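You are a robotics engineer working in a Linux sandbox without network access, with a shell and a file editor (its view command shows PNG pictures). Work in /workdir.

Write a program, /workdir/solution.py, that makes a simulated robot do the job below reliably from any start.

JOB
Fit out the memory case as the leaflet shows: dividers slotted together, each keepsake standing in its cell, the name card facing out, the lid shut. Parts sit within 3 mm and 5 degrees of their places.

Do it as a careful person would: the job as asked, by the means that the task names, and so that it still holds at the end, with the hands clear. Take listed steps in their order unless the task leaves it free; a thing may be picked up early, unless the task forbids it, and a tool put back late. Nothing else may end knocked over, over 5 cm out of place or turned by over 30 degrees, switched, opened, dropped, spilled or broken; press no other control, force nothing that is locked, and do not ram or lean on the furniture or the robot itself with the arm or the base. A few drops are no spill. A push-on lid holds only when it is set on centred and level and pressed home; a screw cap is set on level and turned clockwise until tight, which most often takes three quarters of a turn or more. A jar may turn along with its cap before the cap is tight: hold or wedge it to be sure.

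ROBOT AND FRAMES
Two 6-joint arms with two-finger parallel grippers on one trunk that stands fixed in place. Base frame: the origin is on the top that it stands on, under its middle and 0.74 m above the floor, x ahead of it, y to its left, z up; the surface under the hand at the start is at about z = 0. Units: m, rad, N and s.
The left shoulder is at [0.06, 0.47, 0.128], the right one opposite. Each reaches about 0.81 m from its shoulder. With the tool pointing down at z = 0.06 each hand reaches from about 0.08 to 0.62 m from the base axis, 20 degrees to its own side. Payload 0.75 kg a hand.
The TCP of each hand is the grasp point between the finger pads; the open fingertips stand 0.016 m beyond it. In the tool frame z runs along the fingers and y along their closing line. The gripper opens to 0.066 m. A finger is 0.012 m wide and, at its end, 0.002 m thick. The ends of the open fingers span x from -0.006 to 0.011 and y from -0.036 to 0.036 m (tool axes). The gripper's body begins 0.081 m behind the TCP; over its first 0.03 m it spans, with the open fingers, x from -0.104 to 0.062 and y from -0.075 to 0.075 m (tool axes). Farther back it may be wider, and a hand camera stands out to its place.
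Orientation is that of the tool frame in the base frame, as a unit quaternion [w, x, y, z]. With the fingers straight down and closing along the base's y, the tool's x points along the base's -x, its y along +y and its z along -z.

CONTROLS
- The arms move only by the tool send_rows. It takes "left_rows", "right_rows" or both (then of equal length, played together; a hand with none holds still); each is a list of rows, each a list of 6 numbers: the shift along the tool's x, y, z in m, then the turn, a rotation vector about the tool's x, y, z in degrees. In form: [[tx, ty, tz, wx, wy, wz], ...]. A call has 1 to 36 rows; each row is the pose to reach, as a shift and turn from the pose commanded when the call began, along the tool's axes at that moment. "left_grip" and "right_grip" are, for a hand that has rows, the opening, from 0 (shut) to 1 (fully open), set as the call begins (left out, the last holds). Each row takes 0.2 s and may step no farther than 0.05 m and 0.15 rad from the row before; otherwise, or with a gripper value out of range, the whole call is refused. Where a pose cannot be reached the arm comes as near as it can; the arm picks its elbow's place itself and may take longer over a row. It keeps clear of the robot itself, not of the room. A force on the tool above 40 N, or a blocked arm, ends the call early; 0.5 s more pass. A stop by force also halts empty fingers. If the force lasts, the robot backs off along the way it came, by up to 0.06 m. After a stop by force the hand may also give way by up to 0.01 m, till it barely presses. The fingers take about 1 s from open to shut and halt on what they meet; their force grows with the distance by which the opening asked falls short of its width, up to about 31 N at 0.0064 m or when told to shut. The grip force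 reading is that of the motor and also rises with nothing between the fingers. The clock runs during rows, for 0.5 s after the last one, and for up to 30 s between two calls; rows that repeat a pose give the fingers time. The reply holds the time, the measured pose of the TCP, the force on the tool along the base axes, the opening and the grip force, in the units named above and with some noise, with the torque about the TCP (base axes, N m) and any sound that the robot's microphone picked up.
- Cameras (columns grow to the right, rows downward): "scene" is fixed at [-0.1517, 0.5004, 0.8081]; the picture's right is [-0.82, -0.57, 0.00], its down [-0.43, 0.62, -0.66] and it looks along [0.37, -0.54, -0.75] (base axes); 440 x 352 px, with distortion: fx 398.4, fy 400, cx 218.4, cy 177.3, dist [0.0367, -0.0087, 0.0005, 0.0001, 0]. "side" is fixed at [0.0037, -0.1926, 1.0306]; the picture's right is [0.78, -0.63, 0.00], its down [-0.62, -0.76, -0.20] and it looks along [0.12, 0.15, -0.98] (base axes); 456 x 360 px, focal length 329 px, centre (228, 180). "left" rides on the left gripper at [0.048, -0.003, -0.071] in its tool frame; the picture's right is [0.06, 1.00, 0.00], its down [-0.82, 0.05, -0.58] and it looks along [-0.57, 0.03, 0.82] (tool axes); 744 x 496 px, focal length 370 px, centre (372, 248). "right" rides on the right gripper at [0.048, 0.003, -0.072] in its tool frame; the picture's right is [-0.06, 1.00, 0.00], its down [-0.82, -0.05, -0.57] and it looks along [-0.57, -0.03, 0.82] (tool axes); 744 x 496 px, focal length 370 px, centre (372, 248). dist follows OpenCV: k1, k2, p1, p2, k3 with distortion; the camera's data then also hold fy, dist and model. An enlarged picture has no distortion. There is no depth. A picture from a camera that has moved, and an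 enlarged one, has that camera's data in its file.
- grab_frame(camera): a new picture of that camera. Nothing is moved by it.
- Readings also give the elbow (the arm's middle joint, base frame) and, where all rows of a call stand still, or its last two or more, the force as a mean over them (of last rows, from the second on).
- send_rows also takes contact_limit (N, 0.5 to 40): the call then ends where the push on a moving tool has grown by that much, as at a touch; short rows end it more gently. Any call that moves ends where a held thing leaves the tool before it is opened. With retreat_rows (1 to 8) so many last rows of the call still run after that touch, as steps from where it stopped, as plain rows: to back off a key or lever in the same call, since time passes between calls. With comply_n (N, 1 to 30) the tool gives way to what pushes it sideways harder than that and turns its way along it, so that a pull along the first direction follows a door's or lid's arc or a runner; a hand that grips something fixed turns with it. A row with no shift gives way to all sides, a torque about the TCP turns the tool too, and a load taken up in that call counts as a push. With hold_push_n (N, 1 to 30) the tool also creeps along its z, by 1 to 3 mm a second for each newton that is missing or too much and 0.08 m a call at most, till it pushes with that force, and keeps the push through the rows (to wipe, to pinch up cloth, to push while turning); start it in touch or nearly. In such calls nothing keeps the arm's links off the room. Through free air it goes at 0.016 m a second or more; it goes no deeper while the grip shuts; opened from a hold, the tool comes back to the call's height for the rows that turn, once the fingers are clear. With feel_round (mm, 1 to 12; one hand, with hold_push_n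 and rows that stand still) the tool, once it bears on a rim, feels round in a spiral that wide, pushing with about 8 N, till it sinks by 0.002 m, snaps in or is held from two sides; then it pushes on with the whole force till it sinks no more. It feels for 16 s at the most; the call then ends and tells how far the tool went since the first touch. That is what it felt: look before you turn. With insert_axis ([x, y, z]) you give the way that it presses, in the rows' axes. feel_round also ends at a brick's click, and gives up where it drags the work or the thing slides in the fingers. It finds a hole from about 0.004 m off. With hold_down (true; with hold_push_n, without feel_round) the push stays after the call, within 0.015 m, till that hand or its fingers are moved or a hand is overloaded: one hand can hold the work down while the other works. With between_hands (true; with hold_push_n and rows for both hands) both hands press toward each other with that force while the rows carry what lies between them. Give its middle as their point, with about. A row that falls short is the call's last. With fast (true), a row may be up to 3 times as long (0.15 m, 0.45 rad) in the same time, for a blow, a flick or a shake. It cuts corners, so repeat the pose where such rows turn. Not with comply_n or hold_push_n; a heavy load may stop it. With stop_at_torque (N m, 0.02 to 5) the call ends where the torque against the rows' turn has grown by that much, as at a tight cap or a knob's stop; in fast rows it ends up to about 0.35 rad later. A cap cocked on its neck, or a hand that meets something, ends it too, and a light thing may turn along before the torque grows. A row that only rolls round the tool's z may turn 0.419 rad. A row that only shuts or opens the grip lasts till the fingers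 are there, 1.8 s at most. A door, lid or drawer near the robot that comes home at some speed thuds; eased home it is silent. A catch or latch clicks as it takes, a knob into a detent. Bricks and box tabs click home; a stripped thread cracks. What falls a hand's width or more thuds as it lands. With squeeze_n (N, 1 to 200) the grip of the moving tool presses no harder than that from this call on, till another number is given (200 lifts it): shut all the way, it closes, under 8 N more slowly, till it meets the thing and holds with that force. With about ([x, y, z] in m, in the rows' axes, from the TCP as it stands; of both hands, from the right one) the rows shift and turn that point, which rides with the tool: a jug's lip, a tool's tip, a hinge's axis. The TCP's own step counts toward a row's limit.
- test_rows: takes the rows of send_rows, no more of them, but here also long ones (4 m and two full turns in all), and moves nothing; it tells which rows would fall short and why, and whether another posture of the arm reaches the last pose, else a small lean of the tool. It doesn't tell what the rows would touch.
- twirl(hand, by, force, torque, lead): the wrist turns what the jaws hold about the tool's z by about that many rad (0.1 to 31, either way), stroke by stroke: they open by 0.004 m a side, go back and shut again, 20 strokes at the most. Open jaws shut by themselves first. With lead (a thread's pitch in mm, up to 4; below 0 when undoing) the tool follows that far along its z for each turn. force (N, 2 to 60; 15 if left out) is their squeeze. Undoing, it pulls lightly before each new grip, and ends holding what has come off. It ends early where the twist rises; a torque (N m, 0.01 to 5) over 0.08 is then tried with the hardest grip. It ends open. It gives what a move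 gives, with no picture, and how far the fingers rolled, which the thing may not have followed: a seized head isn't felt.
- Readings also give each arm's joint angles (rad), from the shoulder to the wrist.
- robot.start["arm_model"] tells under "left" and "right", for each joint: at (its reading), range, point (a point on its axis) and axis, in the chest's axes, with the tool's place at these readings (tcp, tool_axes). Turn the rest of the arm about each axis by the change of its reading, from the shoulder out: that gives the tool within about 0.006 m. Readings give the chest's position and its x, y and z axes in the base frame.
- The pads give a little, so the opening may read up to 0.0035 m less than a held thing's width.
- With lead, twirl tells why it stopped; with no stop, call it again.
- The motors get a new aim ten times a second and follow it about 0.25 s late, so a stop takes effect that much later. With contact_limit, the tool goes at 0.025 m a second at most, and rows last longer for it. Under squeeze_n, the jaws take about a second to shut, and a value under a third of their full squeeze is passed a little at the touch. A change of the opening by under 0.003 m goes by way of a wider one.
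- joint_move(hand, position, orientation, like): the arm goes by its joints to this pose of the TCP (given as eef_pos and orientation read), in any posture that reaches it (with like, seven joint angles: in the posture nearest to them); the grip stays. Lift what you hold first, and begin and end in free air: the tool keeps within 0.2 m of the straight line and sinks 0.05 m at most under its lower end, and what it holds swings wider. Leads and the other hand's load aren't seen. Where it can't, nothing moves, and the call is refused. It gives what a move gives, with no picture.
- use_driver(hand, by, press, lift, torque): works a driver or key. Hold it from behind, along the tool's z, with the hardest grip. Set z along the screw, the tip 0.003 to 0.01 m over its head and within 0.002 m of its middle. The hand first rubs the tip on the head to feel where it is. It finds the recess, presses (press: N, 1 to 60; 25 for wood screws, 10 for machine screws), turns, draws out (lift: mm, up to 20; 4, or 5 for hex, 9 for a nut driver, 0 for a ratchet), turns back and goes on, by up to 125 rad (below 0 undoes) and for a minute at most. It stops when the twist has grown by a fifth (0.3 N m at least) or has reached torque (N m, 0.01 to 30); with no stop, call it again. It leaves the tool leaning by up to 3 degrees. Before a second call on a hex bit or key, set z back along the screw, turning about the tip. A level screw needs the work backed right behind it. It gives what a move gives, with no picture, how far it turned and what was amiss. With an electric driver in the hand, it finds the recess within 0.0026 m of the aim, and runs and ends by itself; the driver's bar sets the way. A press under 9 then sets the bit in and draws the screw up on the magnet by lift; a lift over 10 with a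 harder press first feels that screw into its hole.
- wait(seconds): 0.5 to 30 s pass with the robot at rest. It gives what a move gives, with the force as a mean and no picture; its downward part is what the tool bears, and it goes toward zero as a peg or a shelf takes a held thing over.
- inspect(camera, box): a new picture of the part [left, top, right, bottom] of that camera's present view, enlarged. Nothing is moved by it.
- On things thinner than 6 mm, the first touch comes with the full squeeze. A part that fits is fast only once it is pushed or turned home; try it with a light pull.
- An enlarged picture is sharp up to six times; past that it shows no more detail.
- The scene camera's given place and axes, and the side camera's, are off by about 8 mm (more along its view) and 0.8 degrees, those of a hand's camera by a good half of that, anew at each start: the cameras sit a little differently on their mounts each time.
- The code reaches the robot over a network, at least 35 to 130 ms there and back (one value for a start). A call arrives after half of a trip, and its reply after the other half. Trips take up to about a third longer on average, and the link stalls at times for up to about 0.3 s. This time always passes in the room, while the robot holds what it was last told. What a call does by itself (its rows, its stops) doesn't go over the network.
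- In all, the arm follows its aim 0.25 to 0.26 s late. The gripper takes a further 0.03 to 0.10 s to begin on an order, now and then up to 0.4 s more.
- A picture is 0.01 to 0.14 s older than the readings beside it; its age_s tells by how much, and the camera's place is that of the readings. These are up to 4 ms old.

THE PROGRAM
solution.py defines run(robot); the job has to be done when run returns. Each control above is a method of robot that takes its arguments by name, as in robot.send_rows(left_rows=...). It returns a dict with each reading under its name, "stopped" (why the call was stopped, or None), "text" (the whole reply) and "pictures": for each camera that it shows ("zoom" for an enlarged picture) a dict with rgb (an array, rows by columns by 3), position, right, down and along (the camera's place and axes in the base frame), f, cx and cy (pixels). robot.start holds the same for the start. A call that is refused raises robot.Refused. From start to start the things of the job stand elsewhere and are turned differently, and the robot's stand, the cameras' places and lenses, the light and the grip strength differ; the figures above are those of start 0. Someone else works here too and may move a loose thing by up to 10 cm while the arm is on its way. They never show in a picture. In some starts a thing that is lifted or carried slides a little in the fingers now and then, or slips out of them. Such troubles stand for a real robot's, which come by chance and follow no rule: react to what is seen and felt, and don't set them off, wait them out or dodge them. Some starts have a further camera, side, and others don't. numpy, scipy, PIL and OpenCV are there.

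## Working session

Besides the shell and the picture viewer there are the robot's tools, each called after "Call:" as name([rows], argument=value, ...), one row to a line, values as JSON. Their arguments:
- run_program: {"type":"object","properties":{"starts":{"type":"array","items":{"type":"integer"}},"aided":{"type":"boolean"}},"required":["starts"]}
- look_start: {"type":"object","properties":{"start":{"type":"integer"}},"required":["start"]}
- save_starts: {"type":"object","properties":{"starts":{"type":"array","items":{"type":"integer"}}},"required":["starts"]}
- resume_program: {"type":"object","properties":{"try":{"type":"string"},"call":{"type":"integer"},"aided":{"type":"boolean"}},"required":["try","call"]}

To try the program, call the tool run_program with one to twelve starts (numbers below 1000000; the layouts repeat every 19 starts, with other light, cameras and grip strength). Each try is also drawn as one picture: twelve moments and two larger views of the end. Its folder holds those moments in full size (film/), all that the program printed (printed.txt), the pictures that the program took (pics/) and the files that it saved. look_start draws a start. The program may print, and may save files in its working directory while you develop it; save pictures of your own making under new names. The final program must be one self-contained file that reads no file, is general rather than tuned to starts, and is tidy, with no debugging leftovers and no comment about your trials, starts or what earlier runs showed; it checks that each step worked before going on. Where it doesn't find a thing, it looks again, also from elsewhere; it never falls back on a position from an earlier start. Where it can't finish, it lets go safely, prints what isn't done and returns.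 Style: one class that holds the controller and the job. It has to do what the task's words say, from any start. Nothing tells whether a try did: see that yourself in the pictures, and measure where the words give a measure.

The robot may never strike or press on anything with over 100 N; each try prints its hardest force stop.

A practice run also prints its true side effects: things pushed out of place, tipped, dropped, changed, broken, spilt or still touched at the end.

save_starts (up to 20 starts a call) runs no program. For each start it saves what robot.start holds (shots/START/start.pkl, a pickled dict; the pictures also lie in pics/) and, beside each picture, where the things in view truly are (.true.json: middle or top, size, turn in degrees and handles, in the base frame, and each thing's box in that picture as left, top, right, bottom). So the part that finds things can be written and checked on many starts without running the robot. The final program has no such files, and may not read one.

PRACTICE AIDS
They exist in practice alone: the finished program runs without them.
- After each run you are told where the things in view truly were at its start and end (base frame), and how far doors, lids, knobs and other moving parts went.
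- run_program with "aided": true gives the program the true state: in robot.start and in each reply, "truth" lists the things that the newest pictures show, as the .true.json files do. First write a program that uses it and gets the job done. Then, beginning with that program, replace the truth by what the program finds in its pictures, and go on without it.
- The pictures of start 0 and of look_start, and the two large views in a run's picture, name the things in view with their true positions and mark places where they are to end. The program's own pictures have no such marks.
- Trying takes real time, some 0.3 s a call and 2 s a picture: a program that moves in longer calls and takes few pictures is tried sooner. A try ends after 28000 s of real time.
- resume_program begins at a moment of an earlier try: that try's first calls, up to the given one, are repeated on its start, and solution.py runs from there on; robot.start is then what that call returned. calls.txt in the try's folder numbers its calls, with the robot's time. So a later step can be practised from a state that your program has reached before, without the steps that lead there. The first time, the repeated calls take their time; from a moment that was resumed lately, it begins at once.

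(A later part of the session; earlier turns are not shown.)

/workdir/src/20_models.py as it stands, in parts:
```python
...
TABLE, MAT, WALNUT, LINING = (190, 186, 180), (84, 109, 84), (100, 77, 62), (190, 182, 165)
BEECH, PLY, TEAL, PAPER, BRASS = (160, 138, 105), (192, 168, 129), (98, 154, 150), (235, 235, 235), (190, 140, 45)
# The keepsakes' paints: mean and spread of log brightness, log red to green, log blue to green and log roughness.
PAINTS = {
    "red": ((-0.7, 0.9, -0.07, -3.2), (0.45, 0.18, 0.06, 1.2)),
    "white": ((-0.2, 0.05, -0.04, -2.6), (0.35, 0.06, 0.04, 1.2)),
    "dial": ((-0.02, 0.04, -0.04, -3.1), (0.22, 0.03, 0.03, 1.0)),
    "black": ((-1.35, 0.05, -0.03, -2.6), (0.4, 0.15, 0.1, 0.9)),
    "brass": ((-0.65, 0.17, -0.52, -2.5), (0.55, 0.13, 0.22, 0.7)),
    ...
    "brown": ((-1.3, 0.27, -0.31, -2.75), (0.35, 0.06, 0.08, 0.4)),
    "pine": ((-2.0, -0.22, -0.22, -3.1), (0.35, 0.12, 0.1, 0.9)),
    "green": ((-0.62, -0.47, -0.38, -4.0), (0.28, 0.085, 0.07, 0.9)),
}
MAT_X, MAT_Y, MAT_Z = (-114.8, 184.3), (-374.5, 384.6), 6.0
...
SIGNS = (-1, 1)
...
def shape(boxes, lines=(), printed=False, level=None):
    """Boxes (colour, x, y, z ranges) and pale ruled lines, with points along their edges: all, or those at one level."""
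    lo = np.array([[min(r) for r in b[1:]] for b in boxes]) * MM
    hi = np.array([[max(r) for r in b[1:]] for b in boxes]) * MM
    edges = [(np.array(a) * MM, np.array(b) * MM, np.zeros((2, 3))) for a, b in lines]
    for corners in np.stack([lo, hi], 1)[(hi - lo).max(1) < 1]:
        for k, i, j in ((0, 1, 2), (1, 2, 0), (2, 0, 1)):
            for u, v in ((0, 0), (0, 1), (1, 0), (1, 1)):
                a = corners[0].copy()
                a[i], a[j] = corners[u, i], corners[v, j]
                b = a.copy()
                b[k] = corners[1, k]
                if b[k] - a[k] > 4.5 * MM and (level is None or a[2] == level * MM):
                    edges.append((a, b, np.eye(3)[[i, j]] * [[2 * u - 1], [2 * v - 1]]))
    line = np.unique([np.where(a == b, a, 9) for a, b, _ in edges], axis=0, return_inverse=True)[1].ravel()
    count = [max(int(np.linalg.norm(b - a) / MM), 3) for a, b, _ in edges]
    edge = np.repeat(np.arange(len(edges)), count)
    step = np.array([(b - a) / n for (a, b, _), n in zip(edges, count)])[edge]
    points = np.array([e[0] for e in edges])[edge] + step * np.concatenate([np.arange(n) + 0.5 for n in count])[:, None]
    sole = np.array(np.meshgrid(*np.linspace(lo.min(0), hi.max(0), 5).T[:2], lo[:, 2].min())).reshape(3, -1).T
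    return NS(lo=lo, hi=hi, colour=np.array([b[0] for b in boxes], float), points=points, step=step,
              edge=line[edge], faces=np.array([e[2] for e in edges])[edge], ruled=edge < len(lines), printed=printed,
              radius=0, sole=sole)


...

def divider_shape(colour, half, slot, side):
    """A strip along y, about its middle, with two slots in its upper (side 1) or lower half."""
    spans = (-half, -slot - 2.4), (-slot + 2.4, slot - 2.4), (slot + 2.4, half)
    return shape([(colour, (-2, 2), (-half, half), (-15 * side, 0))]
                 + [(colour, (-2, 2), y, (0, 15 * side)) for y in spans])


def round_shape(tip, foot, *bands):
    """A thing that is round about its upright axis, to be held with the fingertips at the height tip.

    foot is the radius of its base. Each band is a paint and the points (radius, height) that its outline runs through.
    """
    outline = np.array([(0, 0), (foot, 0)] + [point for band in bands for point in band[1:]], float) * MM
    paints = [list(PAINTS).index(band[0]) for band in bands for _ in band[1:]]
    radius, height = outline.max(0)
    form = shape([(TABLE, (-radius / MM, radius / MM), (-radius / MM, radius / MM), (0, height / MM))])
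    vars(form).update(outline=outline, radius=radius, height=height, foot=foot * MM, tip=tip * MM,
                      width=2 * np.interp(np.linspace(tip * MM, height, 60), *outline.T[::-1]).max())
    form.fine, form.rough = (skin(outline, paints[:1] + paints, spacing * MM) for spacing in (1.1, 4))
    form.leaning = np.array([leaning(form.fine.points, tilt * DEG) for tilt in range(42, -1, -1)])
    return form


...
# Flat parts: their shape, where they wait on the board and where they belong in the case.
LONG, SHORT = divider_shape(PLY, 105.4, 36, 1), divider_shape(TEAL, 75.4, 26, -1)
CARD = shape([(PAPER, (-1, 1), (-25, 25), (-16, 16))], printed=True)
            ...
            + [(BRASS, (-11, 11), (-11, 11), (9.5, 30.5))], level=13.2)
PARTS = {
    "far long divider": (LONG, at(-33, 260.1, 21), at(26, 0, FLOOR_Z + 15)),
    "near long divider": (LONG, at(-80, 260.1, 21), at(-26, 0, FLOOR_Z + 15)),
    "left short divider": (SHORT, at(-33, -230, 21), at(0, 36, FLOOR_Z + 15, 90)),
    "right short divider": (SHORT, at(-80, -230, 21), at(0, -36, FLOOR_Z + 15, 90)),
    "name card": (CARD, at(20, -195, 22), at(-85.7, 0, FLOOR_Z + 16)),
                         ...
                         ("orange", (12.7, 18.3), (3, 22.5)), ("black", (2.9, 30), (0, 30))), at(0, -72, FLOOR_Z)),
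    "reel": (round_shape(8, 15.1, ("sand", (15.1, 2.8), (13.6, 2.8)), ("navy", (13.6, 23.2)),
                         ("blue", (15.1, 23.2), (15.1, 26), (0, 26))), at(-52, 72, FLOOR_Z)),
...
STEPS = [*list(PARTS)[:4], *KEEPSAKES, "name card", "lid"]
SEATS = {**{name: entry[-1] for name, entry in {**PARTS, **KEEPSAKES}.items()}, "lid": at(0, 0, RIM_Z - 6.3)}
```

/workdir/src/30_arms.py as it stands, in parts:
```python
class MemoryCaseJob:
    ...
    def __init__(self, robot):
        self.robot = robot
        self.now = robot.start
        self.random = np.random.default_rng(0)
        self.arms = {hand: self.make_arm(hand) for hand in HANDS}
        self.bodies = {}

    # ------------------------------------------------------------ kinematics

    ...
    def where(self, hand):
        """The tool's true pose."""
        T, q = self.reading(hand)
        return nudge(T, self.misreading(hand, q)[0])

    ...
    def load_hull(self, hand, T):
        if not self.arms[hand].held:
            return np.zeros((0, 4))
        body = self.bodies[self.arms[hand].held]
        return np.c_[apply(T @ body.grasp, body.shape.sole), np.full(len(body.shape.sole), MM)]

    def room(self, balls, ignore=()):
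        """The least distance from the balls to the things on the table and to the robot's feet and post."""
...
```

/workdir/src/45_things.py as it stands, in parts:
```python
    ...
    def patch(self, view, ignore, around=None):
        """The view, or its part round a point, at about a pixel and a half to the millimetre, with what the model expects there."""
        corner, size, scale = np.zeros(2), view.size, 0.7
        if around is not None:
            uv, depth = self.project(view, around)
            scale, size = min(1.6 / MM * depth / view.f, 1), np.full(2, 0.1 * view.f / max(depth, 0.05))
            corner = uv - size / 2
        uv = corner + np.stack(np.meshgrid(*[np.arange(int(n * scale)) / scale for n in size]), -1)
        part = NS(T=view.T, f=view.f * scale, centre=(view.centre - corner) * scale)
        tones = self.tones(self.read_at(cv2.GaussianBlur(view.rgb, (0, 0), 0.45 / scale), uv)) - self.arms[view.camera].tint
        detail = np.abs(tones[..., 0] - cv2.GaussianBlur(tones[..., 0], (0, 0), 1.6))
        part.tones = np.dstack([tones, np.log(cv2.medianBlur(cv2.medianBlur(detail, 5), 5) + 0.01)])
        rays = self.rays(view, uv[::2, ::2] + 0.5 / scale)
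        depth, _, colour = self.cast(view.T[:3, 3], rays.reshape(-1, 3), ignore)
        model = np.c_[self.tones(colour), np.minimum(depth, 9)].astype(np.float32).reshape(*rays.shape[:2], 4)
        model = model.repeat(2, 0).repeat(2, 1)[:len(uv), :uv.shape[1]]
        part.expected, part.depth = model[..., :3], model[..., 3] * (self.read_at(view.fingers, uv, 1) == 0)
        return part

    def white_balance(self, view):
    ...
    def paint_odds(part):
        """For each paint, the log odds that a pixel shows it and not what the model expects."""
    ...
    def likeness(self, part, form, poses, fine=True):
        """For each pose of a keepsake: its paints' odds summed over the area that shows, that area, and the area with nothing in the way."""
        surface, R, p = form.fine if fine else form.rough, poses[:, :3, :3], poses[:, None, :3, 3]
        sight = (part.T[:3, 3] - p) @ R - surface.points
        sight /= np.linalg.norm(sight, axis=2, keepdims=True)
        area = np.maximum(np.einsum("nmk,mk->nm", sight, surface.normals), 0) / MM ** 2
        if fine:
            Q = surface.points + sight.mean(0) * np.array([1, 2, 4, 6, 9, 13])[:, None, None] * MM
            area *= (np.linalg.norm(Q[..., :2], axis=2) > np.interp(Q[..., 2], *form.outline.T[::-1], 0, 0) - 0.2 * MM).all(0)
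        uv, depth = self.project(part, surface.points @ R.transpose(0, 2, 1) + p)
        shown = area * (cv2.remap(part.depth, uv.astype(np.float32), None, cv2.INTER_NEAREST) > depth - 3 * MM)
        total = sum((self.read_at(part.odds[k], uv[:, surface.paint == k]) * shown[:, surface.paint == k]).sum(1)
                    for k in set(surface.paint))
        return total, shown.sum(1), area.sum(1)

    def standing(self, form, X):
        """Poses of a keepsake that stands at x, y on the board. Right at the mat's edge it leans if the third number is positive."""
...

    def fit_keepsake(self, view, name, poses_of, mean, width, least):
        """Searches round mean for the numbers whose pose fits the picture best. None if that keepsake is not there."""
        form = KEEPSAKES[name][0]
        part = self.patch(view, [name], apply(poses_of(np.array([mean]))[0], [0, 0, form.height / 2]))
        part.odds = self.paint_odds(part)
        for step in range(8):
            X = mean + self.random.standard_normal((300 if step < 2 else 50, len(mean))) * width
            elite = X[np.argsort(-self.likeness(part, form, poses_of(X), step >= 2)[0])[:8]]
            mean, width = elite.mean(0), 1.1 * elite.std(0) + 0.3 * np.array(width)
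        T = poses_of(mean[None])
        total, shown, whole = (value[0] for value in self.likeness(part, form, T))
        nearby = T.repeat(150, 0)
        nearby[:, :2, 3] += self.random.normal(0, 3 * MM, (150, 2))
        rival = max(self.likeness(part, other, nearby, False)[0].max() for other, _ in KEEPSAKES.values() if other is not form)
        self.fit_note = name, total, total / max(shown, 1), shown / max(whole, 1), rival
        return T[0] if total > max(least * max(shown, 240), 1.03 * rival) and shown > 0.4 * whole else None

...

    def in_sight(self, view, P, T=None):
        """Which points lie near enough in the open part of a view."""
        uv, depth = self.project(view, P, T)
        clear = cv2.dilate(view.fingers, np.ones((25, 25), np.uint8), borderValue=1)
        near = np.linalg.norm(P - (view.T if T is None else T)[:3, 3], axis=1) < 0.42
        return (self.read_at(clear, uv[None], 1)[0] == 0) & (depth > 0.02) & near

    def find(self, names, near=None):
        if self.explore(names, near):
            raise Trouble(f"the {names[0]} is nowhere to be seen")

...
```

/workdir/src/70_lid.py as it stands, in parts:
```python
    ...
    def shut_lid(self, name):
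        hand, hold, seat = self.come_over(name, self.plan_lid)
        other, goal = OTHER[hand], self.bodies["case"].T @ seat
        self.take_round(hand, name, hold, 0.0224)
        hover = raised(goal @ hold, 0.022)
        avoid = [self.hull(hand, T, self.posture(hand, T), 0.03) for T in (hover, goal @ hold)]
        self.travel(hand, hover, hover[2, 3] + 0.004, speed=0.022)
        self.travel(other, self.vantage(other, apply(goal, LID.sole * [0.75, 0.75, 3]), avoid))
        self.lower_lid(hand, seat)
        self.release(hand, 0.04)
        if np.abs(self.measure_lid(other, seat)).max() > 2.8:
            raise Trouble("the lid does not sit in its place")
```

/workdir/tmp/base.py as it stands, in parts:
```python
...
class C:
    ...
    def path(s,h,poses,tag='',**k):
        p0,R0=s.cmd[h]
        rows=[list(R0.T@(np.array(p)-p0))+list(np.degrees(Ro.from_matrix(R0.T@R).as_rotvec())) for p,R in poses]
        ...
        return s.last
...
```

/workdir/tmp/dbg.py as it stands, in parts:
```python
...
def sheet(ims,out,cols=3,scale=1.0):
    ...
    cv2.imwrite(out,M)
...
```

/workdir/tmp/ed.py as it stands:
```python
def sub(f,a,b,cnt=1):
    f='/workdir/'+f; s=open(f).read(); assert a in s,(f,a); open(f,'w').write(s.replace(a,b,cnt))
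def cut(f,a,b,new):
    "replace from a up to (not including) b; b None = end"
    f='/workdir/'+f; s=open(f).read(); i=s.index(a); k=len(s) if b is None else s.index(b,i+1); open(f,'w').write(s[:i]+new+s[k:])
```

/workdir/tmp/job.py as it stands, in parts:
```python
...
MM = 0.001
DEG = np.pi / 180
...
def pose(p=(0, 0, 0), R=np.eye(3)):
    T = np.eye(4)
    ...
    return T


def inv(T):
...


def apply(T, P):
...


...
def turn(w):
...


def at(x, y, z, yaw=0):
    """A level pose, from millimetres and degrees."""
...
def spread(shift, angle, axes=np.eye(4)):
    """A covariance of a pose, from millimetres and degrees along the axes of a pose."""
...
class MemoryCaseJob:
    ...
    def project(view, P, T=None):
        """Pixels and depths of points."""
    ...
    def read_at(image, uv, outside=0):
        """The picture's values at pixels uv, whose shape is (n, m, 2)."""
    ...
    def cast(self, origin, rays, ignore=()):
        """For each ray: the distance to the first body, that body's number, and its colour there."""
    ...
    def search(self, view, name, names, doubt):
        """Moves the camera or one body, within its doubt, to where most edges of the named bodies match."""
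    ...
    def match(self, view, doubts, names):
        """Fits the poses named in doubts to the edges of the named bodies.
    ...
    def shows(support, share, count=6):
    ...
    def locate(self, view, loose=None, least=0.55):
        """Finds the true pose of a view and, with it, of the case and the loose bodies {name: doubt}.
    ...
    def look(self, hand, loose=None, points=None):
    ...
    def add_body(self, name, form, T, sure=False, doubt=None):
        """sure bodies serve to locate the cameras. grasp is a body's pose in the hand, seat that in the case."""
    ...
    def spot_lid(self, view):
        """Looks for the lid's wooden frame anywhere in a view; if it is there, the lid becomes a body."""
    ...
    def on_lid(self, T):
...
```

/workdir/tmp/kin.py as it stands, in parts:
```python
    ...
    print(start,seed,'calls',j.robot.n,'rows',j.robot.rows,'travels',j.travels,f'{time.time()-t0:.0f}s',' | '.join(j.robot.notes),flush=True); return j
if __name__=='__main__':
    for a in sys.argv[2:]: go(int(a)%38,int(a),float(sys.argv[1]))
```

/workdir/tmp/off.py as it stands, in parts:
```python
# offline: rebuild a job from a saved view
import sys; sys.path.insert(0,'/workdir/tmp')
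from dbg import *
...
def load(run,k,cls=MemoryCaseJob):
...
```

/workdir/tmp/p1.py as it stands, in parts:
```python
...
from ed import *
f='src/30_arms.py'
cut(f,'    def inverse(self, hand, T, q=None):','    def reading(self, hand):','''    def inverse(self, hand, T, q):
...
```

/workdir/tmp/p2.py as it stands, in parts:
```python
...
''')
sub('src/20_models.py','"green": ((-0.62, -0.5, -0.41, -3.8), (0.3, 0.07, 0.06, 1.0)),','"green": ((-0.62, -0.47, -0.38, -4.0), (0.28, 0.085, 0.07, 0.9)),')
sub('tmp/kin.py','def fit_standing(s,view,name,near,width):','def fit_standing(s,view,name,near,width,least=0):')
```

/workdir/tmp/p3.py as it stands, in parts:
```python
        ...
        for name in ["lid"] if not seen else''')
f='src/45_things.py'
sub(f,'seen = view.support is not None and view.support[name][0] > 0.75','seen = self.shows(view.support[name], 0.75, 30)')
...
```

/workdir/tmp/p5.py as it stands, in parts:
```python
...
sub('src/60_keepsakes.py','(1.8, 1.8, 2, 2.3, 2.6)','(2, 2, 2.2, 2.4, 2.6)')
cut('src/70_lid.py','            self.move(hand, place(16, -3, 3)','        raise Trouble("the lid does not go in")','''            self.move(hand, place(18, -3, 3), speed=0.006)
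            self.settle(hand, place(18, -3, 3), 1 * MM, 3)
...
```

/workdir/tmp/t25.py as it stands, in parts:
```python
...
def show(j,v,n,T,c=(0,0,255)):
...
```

```bash
cd /workdir && export OMP_NUM_THREADS=1 OPENBLAS_NUM_THREADS=1 && python3 - <<'E'
import sys; sys.path.insert(0,'tmp')
from ed import *
M='src/20_models.py'
sub(M,"# The keepsakes' paints:","# The paints of loose things:")
sub(M,"""    "pine": ((-2.0, -0.22, -0.22, -3.1), (0.35, 0.12, 0.1, 0.9)),
    "green": ((-0.62, -0.47, -0.38, -4.0), (0.28, 0.085, 0.07, 0.9)),
""","""    "pine": ((-2.05, -0.12, -0.16, -3.1), (0.35, 0.16, 0.11, 0.9)),
    "green": ((-0.62, -0.47, -0.38, -4.0), (0.28, 0.085, 0.07, 0.9)),
    "ply": ((-0.5, 0.16, -0.29, -3.4), (0.45, 0.05, 0.065, 1.0)),
    "teal": ((-0.65, -0.43, -0.03, -3.5), (0.5, 0.05, 0.05, 1.1)),
    "cream": ((-0.1, 0.05, -0.1, -3.0), (0.4, 0.03, 0.04, 1.2)),
    "sea": ((-0.5, -0.38, 0.2, -3.8), (0.4, 0.06, 0.07, 1.0)),
    "walnut": ((-0.8, 0.23, -0.19, -3.3), (0.4, 0.05, 0.08, 0.7)),
""")
sub(M,"""              radius=0, sole=sole)""","""              radius=0, middle=(lo.min(0) + hi.max(0)) / 2, half=(hi.max(0) - lo.min(0)) / 2)""")
sub(M,"""    sole = np.array(np.meshgrid(*np.linspace(lo.min(0), hi.max(0), 5).T[:2], lo[:, 2].min())).reshape(3, -1).T
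""","")
cut(M,"def divider_shape(","def round_shape(",'''def painted(form, *boxes):
    """Gives a form a fine and a rough skin over boxes (paint, x, y, z ranges)."""
    form.fine, form.rough = (box_skin(boxes, spacing * MM) for spacing in (2, 5))
    return form


def box_skin(boxes, spacing):
    """Points spread over the outside of boxes, with their paints and their normals, whose length is their area."""
    corners = np.sort([box[1:] for box in boxes], 2).transpose(0, 2, 1) * MM
    points, normals, kinds = [], [], []
    for box, (lo, hi), k, side in ((b, c, k, s) for b, c in zip(boxes, corners) for k in range(3) for s in SIGNS):
        count = np.where(np.arange(3) == k, 1, np.ceil((hi - lo) / spacing))
        cells = np.array(list(np.ndindex(*count.astype(int))))
        P = lo + (cells + 0.1 + 0.8 * (cells.sum(1)[:, None] * [0.382, 0.618, 0.755] % 1)) * (hi - lo) / count
        P[:, k] = hi[k] if side > 0 else lo[k]
        beyond = (P + np.eye(3)[k] * side * 0.1 * MM)[:, None]
        P = P[~((beyond > corners[:, 0]) & (beyond < corners[:, 1])).all(2).any(1)]
        points.append(P)
        normals += [np.eye(3)[k] * side * np.prod((hi - lo) / count) / (hi - lo)[k]] * len(P)
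        kinds += [list(PAINTS).index(box[0])] * len(P)
    return NS(points=np.vstack(points), normals=np.array(normals), paint=np.array(kinds))


def divider_shape(colour, paint, half, slot, side):
    """A strip along y, about its middle, with two slots in its upper (side 1) or lower half."""
    spans = (-half, -slot - 2.4), (-slot + 2.4, slot - 2.4), (slot + 2.4, half)
    boxes = [((-2, 2), (-half, half), (-15 * side, 0))] + [((-2, 2), y, (0, 15 * side)) for y in spans]
    return painted(shape([(colour, *box) for box in boxes]), *[(paint, *box) for box in boxes])


''')
cut(M,"LONG, SHORT = ","PARTS = {",'''LONG, SHORT = divider_shape(PLY, "ply", 105.4, 36, 1), divider_shape(TEAL, "teal", 75.4, 26, -1)
CARD = painted(shape([(PAPER, (-1, 1), (-25, 25), (-16, 16))], printed=True), ("sea", (-1, 0), (-25, 25), (-16, -8)),
               ("cream", (-1, 0), (-25, 25), (-8, 16)), ("cream", (0, 1), (-25, 25), (-16, 16)))
# The lid's frame, knob and lip, about the middle of its underside.
FRAME = [box for s in SIGNS for box in (((s * 68, s * 84), (-114, 114), (6.3, 13.2)), ((-68, 68), (s * 98, s * 114), (6.3, 13.2)))]
LIP = [box for s in SIGNS for box in (((s * 71, s * 75), (-105, 105), (0, 6.3)), ((-71, 71), (s * 101, s * 105), (0, 6.3)))]
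KNOB = (-11, 11), (-11, 11), (9.5, 30.5)
LID = painted(shape([(WALNUT, *box) for box in FRAME] + [(BRASS, *KNOB)], level=13.2),
              *[("walnut", *box) for box in FRAME + LIP], ("brass", *KNOB))
''')
sub(M,'''("sand", (15.1, 2.8), (13.6, 2.8))''','''("ply", (15.1, 2.8), (13.6, 2.8))''')
sub(M,'''SEATS = {**''','''FORMS = {**{name: entry[0] for name, entry in {**PARTS, **KEEPSAKES}.items()}, "lid": LID}
SEATS = {**''')
A='src/30_arms.py'
sub(A,'''        return np.c_[apply(T @ body.grasp, body.shape.sole), np.full(len(body.shape.sole), MM)]''',
'''        points = body.shape.rough.points[::len(body.shape.rough.points) // 120]
        return np.c_[apply(T @ body.grasp, points), np.full(len(points), MM)]''')
sub(A,'''        self.bodies = {}
''','''        self.bodies = {}
        self.fallen = {}  # the last known pose of each thing that may now lie any way up
''')
T='src/45_things.py'
sub(T,'''        """For each pose of a keepsake:''','''        """For each pose of a thing:''')
sub(T,"        if fine:\n            Q = surface","        if fine and form.radius:\n            Q = surface")
sub(T,'''        part.expected, part.depth = model[..., :3], model[..., 3] * (self.read_at(view.fingers, uv, 1) == 0)
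''','''        part.expected, part.depth = model[..., :3], model[..., 3] * (self.read_at(view.fingers, uv, 1) == 0)
        part.odds = self.paint_odds(part)
''')
cut(T,"    def fit_keepsake(","    def in_sight(",'''    def best_numbers(self, score, mean, width):
        """Searches round mean for the numbers that score best, roughly at first."""
        for step in range(8):
            X = mean + self.random.standard_normal((300 if step < 2 else 50, len(mean))) * width
            elite = X[np.argsort(-score(X, step >= 2))[:8]]
            mean, width = elite.mean(0), 1.1 * elite.std(0) + 0.3 * np.array(width)
        middle, best = score(np.array([mean, elite[0]]), True)
        return mean if middle > 0.99 * best else elite[0]

    def evidence(self, part, name, T, least):
        """How well a picture bears out a thing at T, for each square millimetre of it; 0 if it is not there."""
        form, nearby = FORMS[name], T[None].repeat(150, 0)
        total, shown, whole = (value[0] for value in self.likeness(part, form, T[None]))
        nearby[:, :2, 3] += self.random.normal(0, 3 * MM, (150, 2))
        rivals = [self.likeness(part, other, nearby, False)[0].max() for other, _ in KEEPSAKES.values() if other is not form]
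        self.fit_note = name, total, total / max(shown, 1), shown / max(whole, 1), max(rivals)
        return total / shown if total > max(least * max(shown, 240), 1.03 * max(rivals)) and shown > 0.4 * whole else 0

    def fit_standing(self, part, name, near):
        """The standing pose near a point that fits the picture best."""
        form, start = FORMS[name], np.r_[apply(inv(self.bodies["board"].T), near)[:2], 0]
        best = self.best_numbers(lambda X, fine: self.likeness(part, form, self.standing(form, X), fine)[0], start, [3.5 * MM, 3.5 * MM, 1])
        return self.standing(form, best[None])[0]

    def relief(self, name, near):
        """A map, by the millimetre, of how high everything but the named thing stands round a point."""
        size = int(2 * np.linalg.norm(FORMS[name].half) / MM) + 40
        corner = near[:2] - size * MM
        rays = np.c_[corner + np.mgrid[:2 * size, :2 * size][::-1].reshape(2, -1).T * MM, np.full(4 * size ** 2, -100)]
        depth = [self.cast(np.array([0, 0, 100]), some, [name, *KEEPSAKES])[0] for some in np.array_split(rays, size // 10)]
        top = (100 - 100 * np.concatenate(depth)).reshape(2 * size, -1).astype(np.float32)
        for body in (body for other, body in self.bodies.items() if other != name and other in KEEPSAKES):
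            P = apply(body.T, body.shape.fine.points)
            for step in np.ndindex(2, 2):
                np.maximum.at(top, tuple(np.clip((P[:, :2] - corner) // MM + step, 0, 2 * size - 1).astype(int).T[::-1]), P[:, 2])
        return NS(top=cv2.erode(top, np.ones((3, 3))), corner=corner)

    @staticmethod
    def dropped(form, relief, places, R):
        """The poses of a thing that is turned by R and let down onto a relief, its middle over the given places."""
        P = (form.rough.points - form.middle) @ R.transpose(0, 2, 1)
        cells = ((P[..., :2] + places[:, None] - relief.corner) / MM).astype(np.float32)
        poses = np.tile(np.eye(4), (len(R), 1, 1))
        poses[:, :3, :3] = R
        poses[:, :3, 3] = np.c_[places, (cv2.remap(relief.top, cells, None, cv2.INTER_NEAREST) - P[..., 2]).max(1)] - R @ form.middle
        return poses

    @staticmethod
    def swing(form, poses, T):
        """The angles by which poses are turned from T; a round thing's turn about its own axis does not count."""
        cosine = poses[..., :3, 2] @ T[:3, 2] if form.radius else ((poses[..., :3, :3] * T[:3, :3]).sum((-1, -2)) - 1) / 2
        return np.arccos(np.clip(cosine, -1, 1))

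    def fit_fallen(self, part, name, near, before):
        """The pose, any way up, of a thing that rests near a point. Low poses and those like the one before are likelier."""
        form, relief, eye, count = FORMS[name], self.relief(name, near), part.T[:3, 3], 3000

        def score(poses, fine):
            middle, total = poses[:, :3] @ [*form.middle, 1], self.likeness(part, form, poses, fine)[0]
            doubt = 3 * middle[:, 2] + 0.02 * self.swing(form, poses, before)
            return total * np.exp(-doubt) * ((near - eye) ** 2).sum() / ((middle - eye) ** 2).sum(1)

        def refined(T):
            def poses_of(X):
                return self.dropped(form, relief, X[:, :2], T[:3, :3] @ Rotation.from_rotvec(X[:, 2:]).as_matrix())
            turns = 5 * MM / np.sqrt(form.half @ form.half - form.half ** 2) * [1, 1, not form.radius]
            best = self.best_numbers(lambda X, fine: score(poses_of(X), fine), np.r_[apply(T, form.middle)[:2], 0, 0, 0],
                                     np.r_[4 * MM, 4 * MM, turns])
            return poses_of(best[None])[0]

        def best_of(poses):
            return max(poses, key=lambda T: score(T[None], True)[0])
        angles = self.random.normal(0, [99, 0.12 * (not form.radius), 0.1], (count, 3))
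        angles[:, 2] += self.random.integers(8, size=count) * np.pi / 4 * (form is not LID)
        R = Rotation.from_euler("ZXY", angles).as_matrix()
        on_ray = near + np.outer(self.random.uniform(-0.03, 0.03, count), near - eye) / np.linalg.norm(near - eye)
        inside = (self.random.choice(form.rough.points, count) - form.middle) * (0.6 if form.radius else 1)
        poses = self.dropped(form, relief, (on_ray - np.einsum("nij,nj->ni", R, inside))[:, :2], R)
        scores, seeds = np.concatenate([score(some, False) for some in np.split(poses, 10)]), []
        if scores.max() < 200:
            return poses[scores.argmax()]
        for _ in range(6):
            seeds.append(poses[scores.argmax()])
            scores[self.swing(form, poses, seeds[-1]) < 30 * DEG] = -np.inf
        T = best_of(map(refined, seeds))
        flips = [pose(form.middle) @ turn(w * np.pi) @ pose(-form.middle) for w in np.eye(4, 3)[1 + bool(form.radius) * np.array([0, 2]) if form.radius else slice(4)]]
        return best_of([refined(T @ flip) for flip in flips])

    def spot(self, view, names):
        """Looks for the named things anywhere in a view; those that it shows become bodies."""
        if "lid" in names and "lid" not in self.fallen:
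            self.spot_lid(view)
        part = self.patch(view, names)
        for name in (name for name in names if name in KEEPSAKES or name in self.fallen):
            hint = cv2.GaussianBlur(np.max([part.odds[k] for k in set(FORMS[name].fine.paint)], 0) * (part.depth > 0), (0, 0), 4)
            for near in (self.fallen_places if name in self.fallen else self.standing_places)(view, part, name, hint):
                close = self.patch(view, [name], near) if name in KEEPSAKES else part
                T = self.fit_fallen(close, name, near, self.fallen[name]) if name in self.fallen else self.fit_standing(close, name, near)
                if self.evidence(close, name, T, 0.85) and self.confirm(view, name, T):
                    break

    def standing_places(self, view, part, name, hint):
        """The places in a view that look most like a standing keepsake."""
        form = FORMS[name]
        X = np.array(np.meshgrid(np.arange(-330, 400, 5), np.arange(-550, 550, 5), 1)).reshape(3, -1).T * MM
        X = X[self.in_sight(view, apply(self.bodies["board"].T, X * [1, 1, 20]))]
        if not len(X):
            return
        poses = np.unique(self.standing(form, np.vstack([X, X * [1, 1, -1]])), axis=0)
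        uv = self.project(part, poses[:, :3, 3] + form.middle)[0]
        poses = poses[np.argsort(-self.read_at(hint, uv[None], -3)[0])[:1500]]
        total = self.likeness(part, form, poses, fine=False)[0]
        for _ in range(4):
            if total.max() > 250:
                near = poses[total.argmax(), :3, 3]
                total[np.linalg.norm(poses[:, :3, 3] - near, axis=1) < 0.025] = 0
                yield near + form.middle

    def fallen_places(self, view, part, name, hint):
        """The places in a view that have the most of a fallen thing's paints, the nearer to where it fell the better."""
        rays = self.rays(part, np.dstack(np.meshgrid(*map(np.arange, hint.shape[::-1]))))
        P = view.T[:3, 3] + rays * (part.depth - 0.015)[..., None]
        hint = hint * np.exp(-np.linalg.norm((P - self.fallen[name][:3, 3])[..., :2], axis=2) / 0.3) * (P[..., 2] < 0.07) * (part.depth < 0.45)
        for _ in range(5):
            if hint.max() > 0.4:
                near = P[np.unravel_index(hint.argmax(), hint.shape)]
                hint[np.linalg.norm(np.cross(P - view.T[:3, 3], near - view.T[:3, 3]), axis=2) < 0.025 * part.depth] = 0
                yield near

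    def confirm(self, view, name, T):
        """Makes a thing a body at T, unless it would be inside another or behind the robot, or its edges do not show."""
        form, middle = FORMS[name], apply(T, FORMS[name].middle)
        if self.room(np.c_[np.linspace(middle, view.T[:3, 3], 40), np.zeros(40)], self.bodies) < 0:
            return False
        self.add_body(name, form, T, doubt=spread(1.5, np.minimum(2 * MM / DEG / np.sqrt(form.half @ form.half - form.half ** 2), 4), T))
        if form.radius:
            good = name in self.fallen or not self.on_lid(T) and self.room(np.array([[*middle, form.radius - 7 * MM]]), [name, "board"]) > 0
        else:
            good = self.shows(self.match(view, {name: self.bodies[name].doubt}, [name])[1][name], 0.55)
        if not good:
            del self.bodies[name]
        return good

    def lose(self, name):
        """Forgets where a thing is, and which way up."""
        self.fallen[name] = self.bodies.pop(name).T

    def sight(self, hand, name):
        """Measures a loose thing from close by. Returns how far it is from where it was thought to be."""
        body = self.bodies[name]
        before = body.T
        if name in KEEPSAKES:
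            view, middle = self.look(hand), apply(before, body.shape.middle)
            part = self.patch(view, [name], middle)
            body.T = self.fit_standing(part, name, middle)
            seen = self.evidence(part, name, body.T, 0.2)
        else:
            view = self.look(hand, {name: body.doubt})
            seen = self.shows(view.support[name], *((0.75, 30) if name == "lid" else (0.5,)))
        if not seen:
            del self.bodies[name]
            self.spot(view, [name])
            self.find([name], before[:3, 3])
        return np.linalg.norm(self.bodies[name].T[:3, 3] - before[:3, 3]) + (not seen)

''')
sub(T,"""        flips = [pose(form.middle) @ turn(w * np.pi) @ pose(-form.middle) for w in np.eye(4, 3)[1 + bool(form.radius) * np.array([0, 2]) if form.radius else slice(4)]]
        return best_of([refined(T @ flip) for flip in flips])
""","""        flips = np.pi * np.eye(4, 3)[[1, 3] if form.radius else [3] if form is LID else [0, 1, 2, 3]]
        return best_of(refined(T @ pose(form.middle) @ turn(flip) @ pose(-form.middle)) for flip in flips)
""")
sub('src/70_lid.py',"apply(goal, LID.sole * [0.75, 0.75, 3])","apply(goal, LID.rough.points[::40] * [0.75, 0.75, 0] + [0, 0, 0.019])")
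E
python3 build.py
cat > tmp/t29.py <<'E'
# fallen finder on the drop data. usage: t29.py run [name filter]
import sys,re; sys.path.insert(0,'/workdir/tmp')
from off import *
def overlay(j,v,name,T,half=70):
    f=FORMS[name]; im=np.clip(v.rgb[...,::-1]*1.2,0,255).astype(np.uint8); z=2; im=cv2.resize(im,None,fx=z,fy=z,interpolation=cv2.INTER_CUBIC)
    S=f.rough; P=apply(T,S.points); face=((v.T[:3,3]-P)*(S.normals@T[:3,:3].T)).sum(1)>0
    for p,k in zip(j.project(v,P[face])[0],S.paint[face]): cv2.circle(im,tuple((p*z+.5*z).astype(int)),1,(0,0,255) if k==S.paint[0] else (0,255,255),-1)
    a,b=(j.project(v,apply(T,[f.middle,f.middle+[0,0,.03]]))[0]*z).astype(int); cv2.line(im,tuple(a),tuple(b),(255,0,255),2)
    h=int(max(np.ptp(j.project(v,P)[0],axis=0).max()*z*.75,90)); im=cv2.getRectSubPix(im,(2*h,2*h),tuple(map(float,a)))
    return cv2.resize(im[::-1,::-1],(300,300),interpolation=cv2.INTER_AREA)
if __name__=='__main__':
  run=sys.argv[1]; ims=[]; last={}
  for l in open(f'/workdir/runs/{run}/printed.txt'):
    m=re.match(r'\s*DROP (.*) v(\d+) located \w+ at \[(.*)\] tilt (\d+)',l)
    if not m or not re.search(sys.argv[2] if len(sys.argv)>2 else '',m[1]): continue
    name,k,p,tilt=m[1],int(m[2]),np.array(m[3].split(),float),int(m[4])
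    j,v=load(run,k); j.locate(v); B=j.bodies['board'].T
    for n,T in last.items():
        if n!=name and n not in j.bodies: j.add_body(n,FORMS[n],T)
    j.fallen[name]=B@at(*(p+[15,15,50]),0); t=time.time(); j.fit_note=None; j.spot(v,[name])
    if name in j.bodies:
        T=j.bodies[name].T; e=apply(inv(B)@T,FORMS[name].middle)*1000-p; last[name]=T
        print(name,k,'err',e.round(1),'tilt',round(np.degrees(np.arccos(T[2,2]))),'true',tilt,np.round(j.fit_note[1:],2),f'{time.time()-t:.1f}s',flush=True); ims.append(overlay(j,v,name,T))
        cv2.putText(ims[-1],f'{k}',(3,14),0,.5,(0,255,255))
    else: print(name,k,'NOT FOUND',j.fit_note,f'{time.time()-t:.1f}s',flush=True)
  sheet(ims,f'/workdir/tmp/m_{run}.jpg',6,.9)
E
python3 tmp/t29.py 020_start12 > tmp/o1.txt 2>&1 & python3 tmp/t29.py 020_start15 > tmp/o2.txt 2>&1; wait; cat tmp/o1.txt tmp/o2.txt
```

```text
far long divider 13 err [-0.6 -1.9  4. ] tilt 13 true 17 [4869.      2.31    1.   -580.86] 4.7s
far long divider 14 err [ 1.3  6.2 -0.8] tilt 46 true 17 [6469.65    2.31    0.94 -516.21] 5.3s
far long divider 15 err [-0.2 41.6 11.1] tilt 4 true 17 [ 1193.79     2.56     0.62 -1058.45] 5.6s
near long divider 17 err [-0.3  9.6  6.2] tilt 7 true 11 [ 3488.       2.31     1.   -1281.1 ] 12.7s
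near long divider 18 err [ 0.9 16.1  2. ] tilt 11 true 11 [6209.22    2.48    0.97 -707.08] 5.8s
near long divider 19 err [ 0.5 48.  10.8] tilt 17 true 11 [ 1886.05     2.29     0.59 -1032.25] 5.5s
left short divider 21 err [-1.  -0.2  2.1] tilt 86 true 90 [11699.88     2.87     1.      -4.38] 4.0s
left short divider 22 err [-0.2  0.3  0.4] tilt 90 true 90 [11821.47     2.94     1.      -6.63] 4.1s
left short divider 23 err [-0.1  0.3  0.1] tilt 90 true 90 [11789.37     2.87     1.      -5.82] 4.3s
right short divider 25 err [-8.1 -1.3 12.8] tilt 31 true 11 [2111.      1.96    0.94 -700.17] 4.3s
right short divider 26 err [-7.  -5.6 14.7] tilt 42 true 11 [1448.78    1.79    0.68 -748.42] 7.7s
right short divider 27 err [-18.4  -4.2  20.1] tilt 17 true 11 [1240.92    2.61    0.86 -861.84] 3.4s
lighthouse 30 err [-0.2 -0.1 -0.2] tilt 1 true 0 [1031.42    1.78    1.     13.91] 2.2s
lighthouse 31 err [ 0.1 -0.2 -0.3] tilt 1 true 0 [991.62   1.78   1.   -64.38] 2.0s
lighthouse 32 err [ 0.   0.2 -0.2] tilt 1 true 0 [1105.51    2.03    1.    -96.23] 2.0s
sand jar 35 err [ 0.5 -0.2 -0.4] tilt 1 true 0 [1774.76    2.66    1.    430.5 ] 2.7s
sand jar 36 err [ 0.4 -0.5 -0.6] tilt 0 true 0 [1645.96    2.62    1.    440.36] 2.5s
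sand jar 37 err [ 0.5 -0.2 -0.4] tilt 1 true 0 [1654.78    2.69    1.    409.79] 2.6s
shell 40 err [-0.4 -1.1  1.8] tilt 17 true 180 [2376.47    2.78    1.     64.86] 2.7s
shell 41 err [-0.8 -0.2  1.1] tilt 10 true 180 [2334.2     2.8     1.    -26.35] 2.6s
shell 42 err [-0.6 -0.8  2.1] tilt 20 true 180 [2300.39    2.81    1.     27.47] 2.6s
compass 45 err [ 0.2 -0.5  1.4] tilt 5 true 0 [2224.96    2.28    1.   1245.09] 2.8s
compass 46 err [ 0.3 -0.7  1.1] tilt 4 true 0 [2299.2     2.43    1.   1341.56] 2.4s
compass 47 err [ 0.2 -0.4  1. ] tilt 4 true 0 [2019.96    2.15    1.   1014.15] 2.5s
pebble 50 err [ 0.2 -0.4  0.4] tilt 8 true 0 [2571.25    2.91    1.   1815.47] 2.3s
pebble 51 err [ 0.2 -0.8  0.3] tilt 8 true 0 [2499.65    2.88    1.   1857.86] 2.3s
pebble 52 err [-0.  -0.2  0.5] tilt 10 true 0 [2493.53    2.91    1.   1877.39] 2.2s
buoy 55 err [-0.   0.3  0.4] tilt 4 true 0 [1710.8     2.44    1.    226.2 ] 2.4s
buoy 56 err [0.2 0.4 0.3] tilt 3 true 0 [1699.73    2.46    1.    158.74] 2.2s
buoy 57 err [0.1 0.5 0.2] tilt 2 true 0 [1770.78    2.62    1.    101.73] 2.5s
reel 60 err [-0.5  0.1  0.4] tilt 178 true 180 [2204.04    2.26    1.    434.86] 2.8s
reel 61 err [-0.  -0.2  0.4] tilt 178 true 180 [2038.16    2.33    1.    464.64] 3.0s
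larch cone 64 err [ 2.2 -0.8 -0.1] tilt 17 true 21 [1419.04    2.23    1.    440.61] 2.4s
larch cone 65 err [ 2.3 -0.8 -0.9] tilt 12 true 21 [1437.55    2.36    1.    471.69] 2.4s
larch cone 66 err [ 1.5  0.2 -0.8] tilt 19 true 21 [1260.8     2.1     1.    408.54] 2.9s
film tub 69 NOT FOUND ('film tub', np.float64(-15.363384813953186), np.float64(-0.6930352299758993), np.float64(0.021086133181536973), np.float64(80.54997146134562)) 4.2s
film tub 70 NOT FOUND ('film tub', np.float64(0.06176717402141163), np.float64(0.0008220424000083935), np.float64(0.07849922805928786), np.float64(28.79466243703334)) 5.1s
film tub 71 err [ 0.8 -0.2 -0.3] tilt 87 true 88 [1140.54    1.17    1.    927.65] 3.3s
name card 73 err [-0.1  0.3 -0.6] tilt 91 true 92 [3878.63    2.62    1.   1067.83] 2.0s
name card 74 err [-0.5  0.4 -0.8] tilt 90 true 92 [4100.43    2.68    1.   1066.81] 2.1s
name card 75 err [-0.2 -0.1 -0.2] tilt 93 true 92 [3932.41    2.69    1.    918.24] 2.0s
lighthouse 54 err [-0.6 -0.2 -0.1] tilt 1 true 0 [ 977.77    1.69    1.   -212.36] 2.1s
lighthouse 55 err [-1.1 -0.5 -0.2] tilt 1 true 0 [ 945.47    1.69    1.   -216.96] 2.3s
lighthouse 56 err [-1.7 -0.2 -0.2] tilt 1 true 0 [ 985.22    1.8     1.   -180.02] 2.4s
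sand jar 59 err [-0.1 -0.2  0.1] tilt 176 true 180 [1185.31    1.73    1.    232.09] 2.9s
sand jar 60 err [ 5.3 -1.   0.2] tilt 144 true 180 [1070.77    1.69    1.    557.61] 2.8s
sand jar 61 err [ 0.2 -0.5  0.2] tilt 174 true 180 [1207.29    2.      1.    510.43] 2.8s
shell 64 err [ 0.4 -0.   0.7] tilt 6 true 0 [2408.13    2.83    1.   1237.57] 2.8s
shell 65 err [ 0.2 -0.3  0.6] tilt 5 true 0 [2323.09    2.81    1.   1239.11] 2.7s
shell 66 err [ 0.6 -0.3  0.4] tilt 3 true 0 [2302.41    2.84    1.   1143.14] 2.8s
compass 69 err [232.5  72.6  43.2] tilt 60 true 180 [876.32   1.02   0.92 177.18] 7.2s
compass 70 NOT FOUND ('compass', np.float64(-158.35867528071222), np.float64(-0.3425817279089264), np.float64(1.0), np.float64(245.65610448013217)) 5.2s
compass 71 err [-2.2 -0.6  2.9] tilt 169 true 180 [854.77   0.99   0.91 186.32] 3.0s
pebble 74 err [-0.3  0.5  1.1] tilt 12 true 0 [2364.59    2.63    1.    973.14] 2.6s
pebble 75 err [-0.6  0.3  1. ] tilt 11 true 0 [2143.11    2.48    1.    589.25] 2.7s
pebble 76 err [-0.7 -0.2  1.6] tilt 16 true 0 [2337.8     2.68    1.    837.43] 2.7s
buoy 79 err [ 0.1  0.4 -0.6] tilt 132 true 129 [1194.95    1.93    0.98  101.63] 2.8s
buoy 80 err [ 0.2  0.3 -0.4] tilt 133 true 129 [1030.      1.67    1.    122.02] 2.7s
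buoy 81 err [ 0.2 -0.2 -0.5] tilt 133 true 129 [1011.76    1.94    0.9   144.1 ] 2.1s
reel 84 err [-0.2  1.2  1.3] tilt 5 true 0 [1886.01    2.12    1.    122.12] 2.3s
reel 85 err [-0.4  1.8  1.1] tilt 4 true 0 [1727.29    2.      1.     78.86] 2.7s
reel 86 err [0.2 0.  0.8] tilt 2 true 0 [1901.18    2.23    1.    120.41] 3.0s
larch cone 89 err [1.1 4.3 6. ] tilt 26 true 132 [1587.18    2.34    1.    384.09] 2.0s
larch cone 90 err [1.6 3.2 6.1] tilt 28 true 132 [1423.6     2.18    1.    284.26] 2.4s
larch cone 91 err [ 3.  -0.4  6.1] tilt 28 true 132 [1147.28    2.39    0.78  216.72] 2.4s
film tub 94 NOT FOUND ('film tub', np.float64(-291.0459808095422), np.float64(-0.3657875266809096), np.float64(0.9714128011636841), np.float64(902.7443520196515)) 5.6s
film tub 95 NOT FOUND ('film tub', np.float64(356.61433783251715), np.float64(0.4706723007476671), np.float64(1.0), np.float64(1051.0970993142776)) 7.6s
film tub 96 NOT FOUND ('film tub', np.float64(93.73348968139481), np.float64(0.09384394120358791), np.float64(0.9979941368969113), np.float64(182.19719733287417)) 6.8s
name card 98 err [ 0.3 -2.1  1.6] tilt 70 true 94 [2989.27    1.9     1.    645.08] 2.0s
name card 99 err [-0.  -1.3  0.4] tilt 94 true 94 [2711.31    1.77    1.    329.28] 2.0s
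name card 100 err [ 0.4  0.3 -0.2] tilt 96 true 94 [3033.29    2.11    1.    597.41] 2.1s
```

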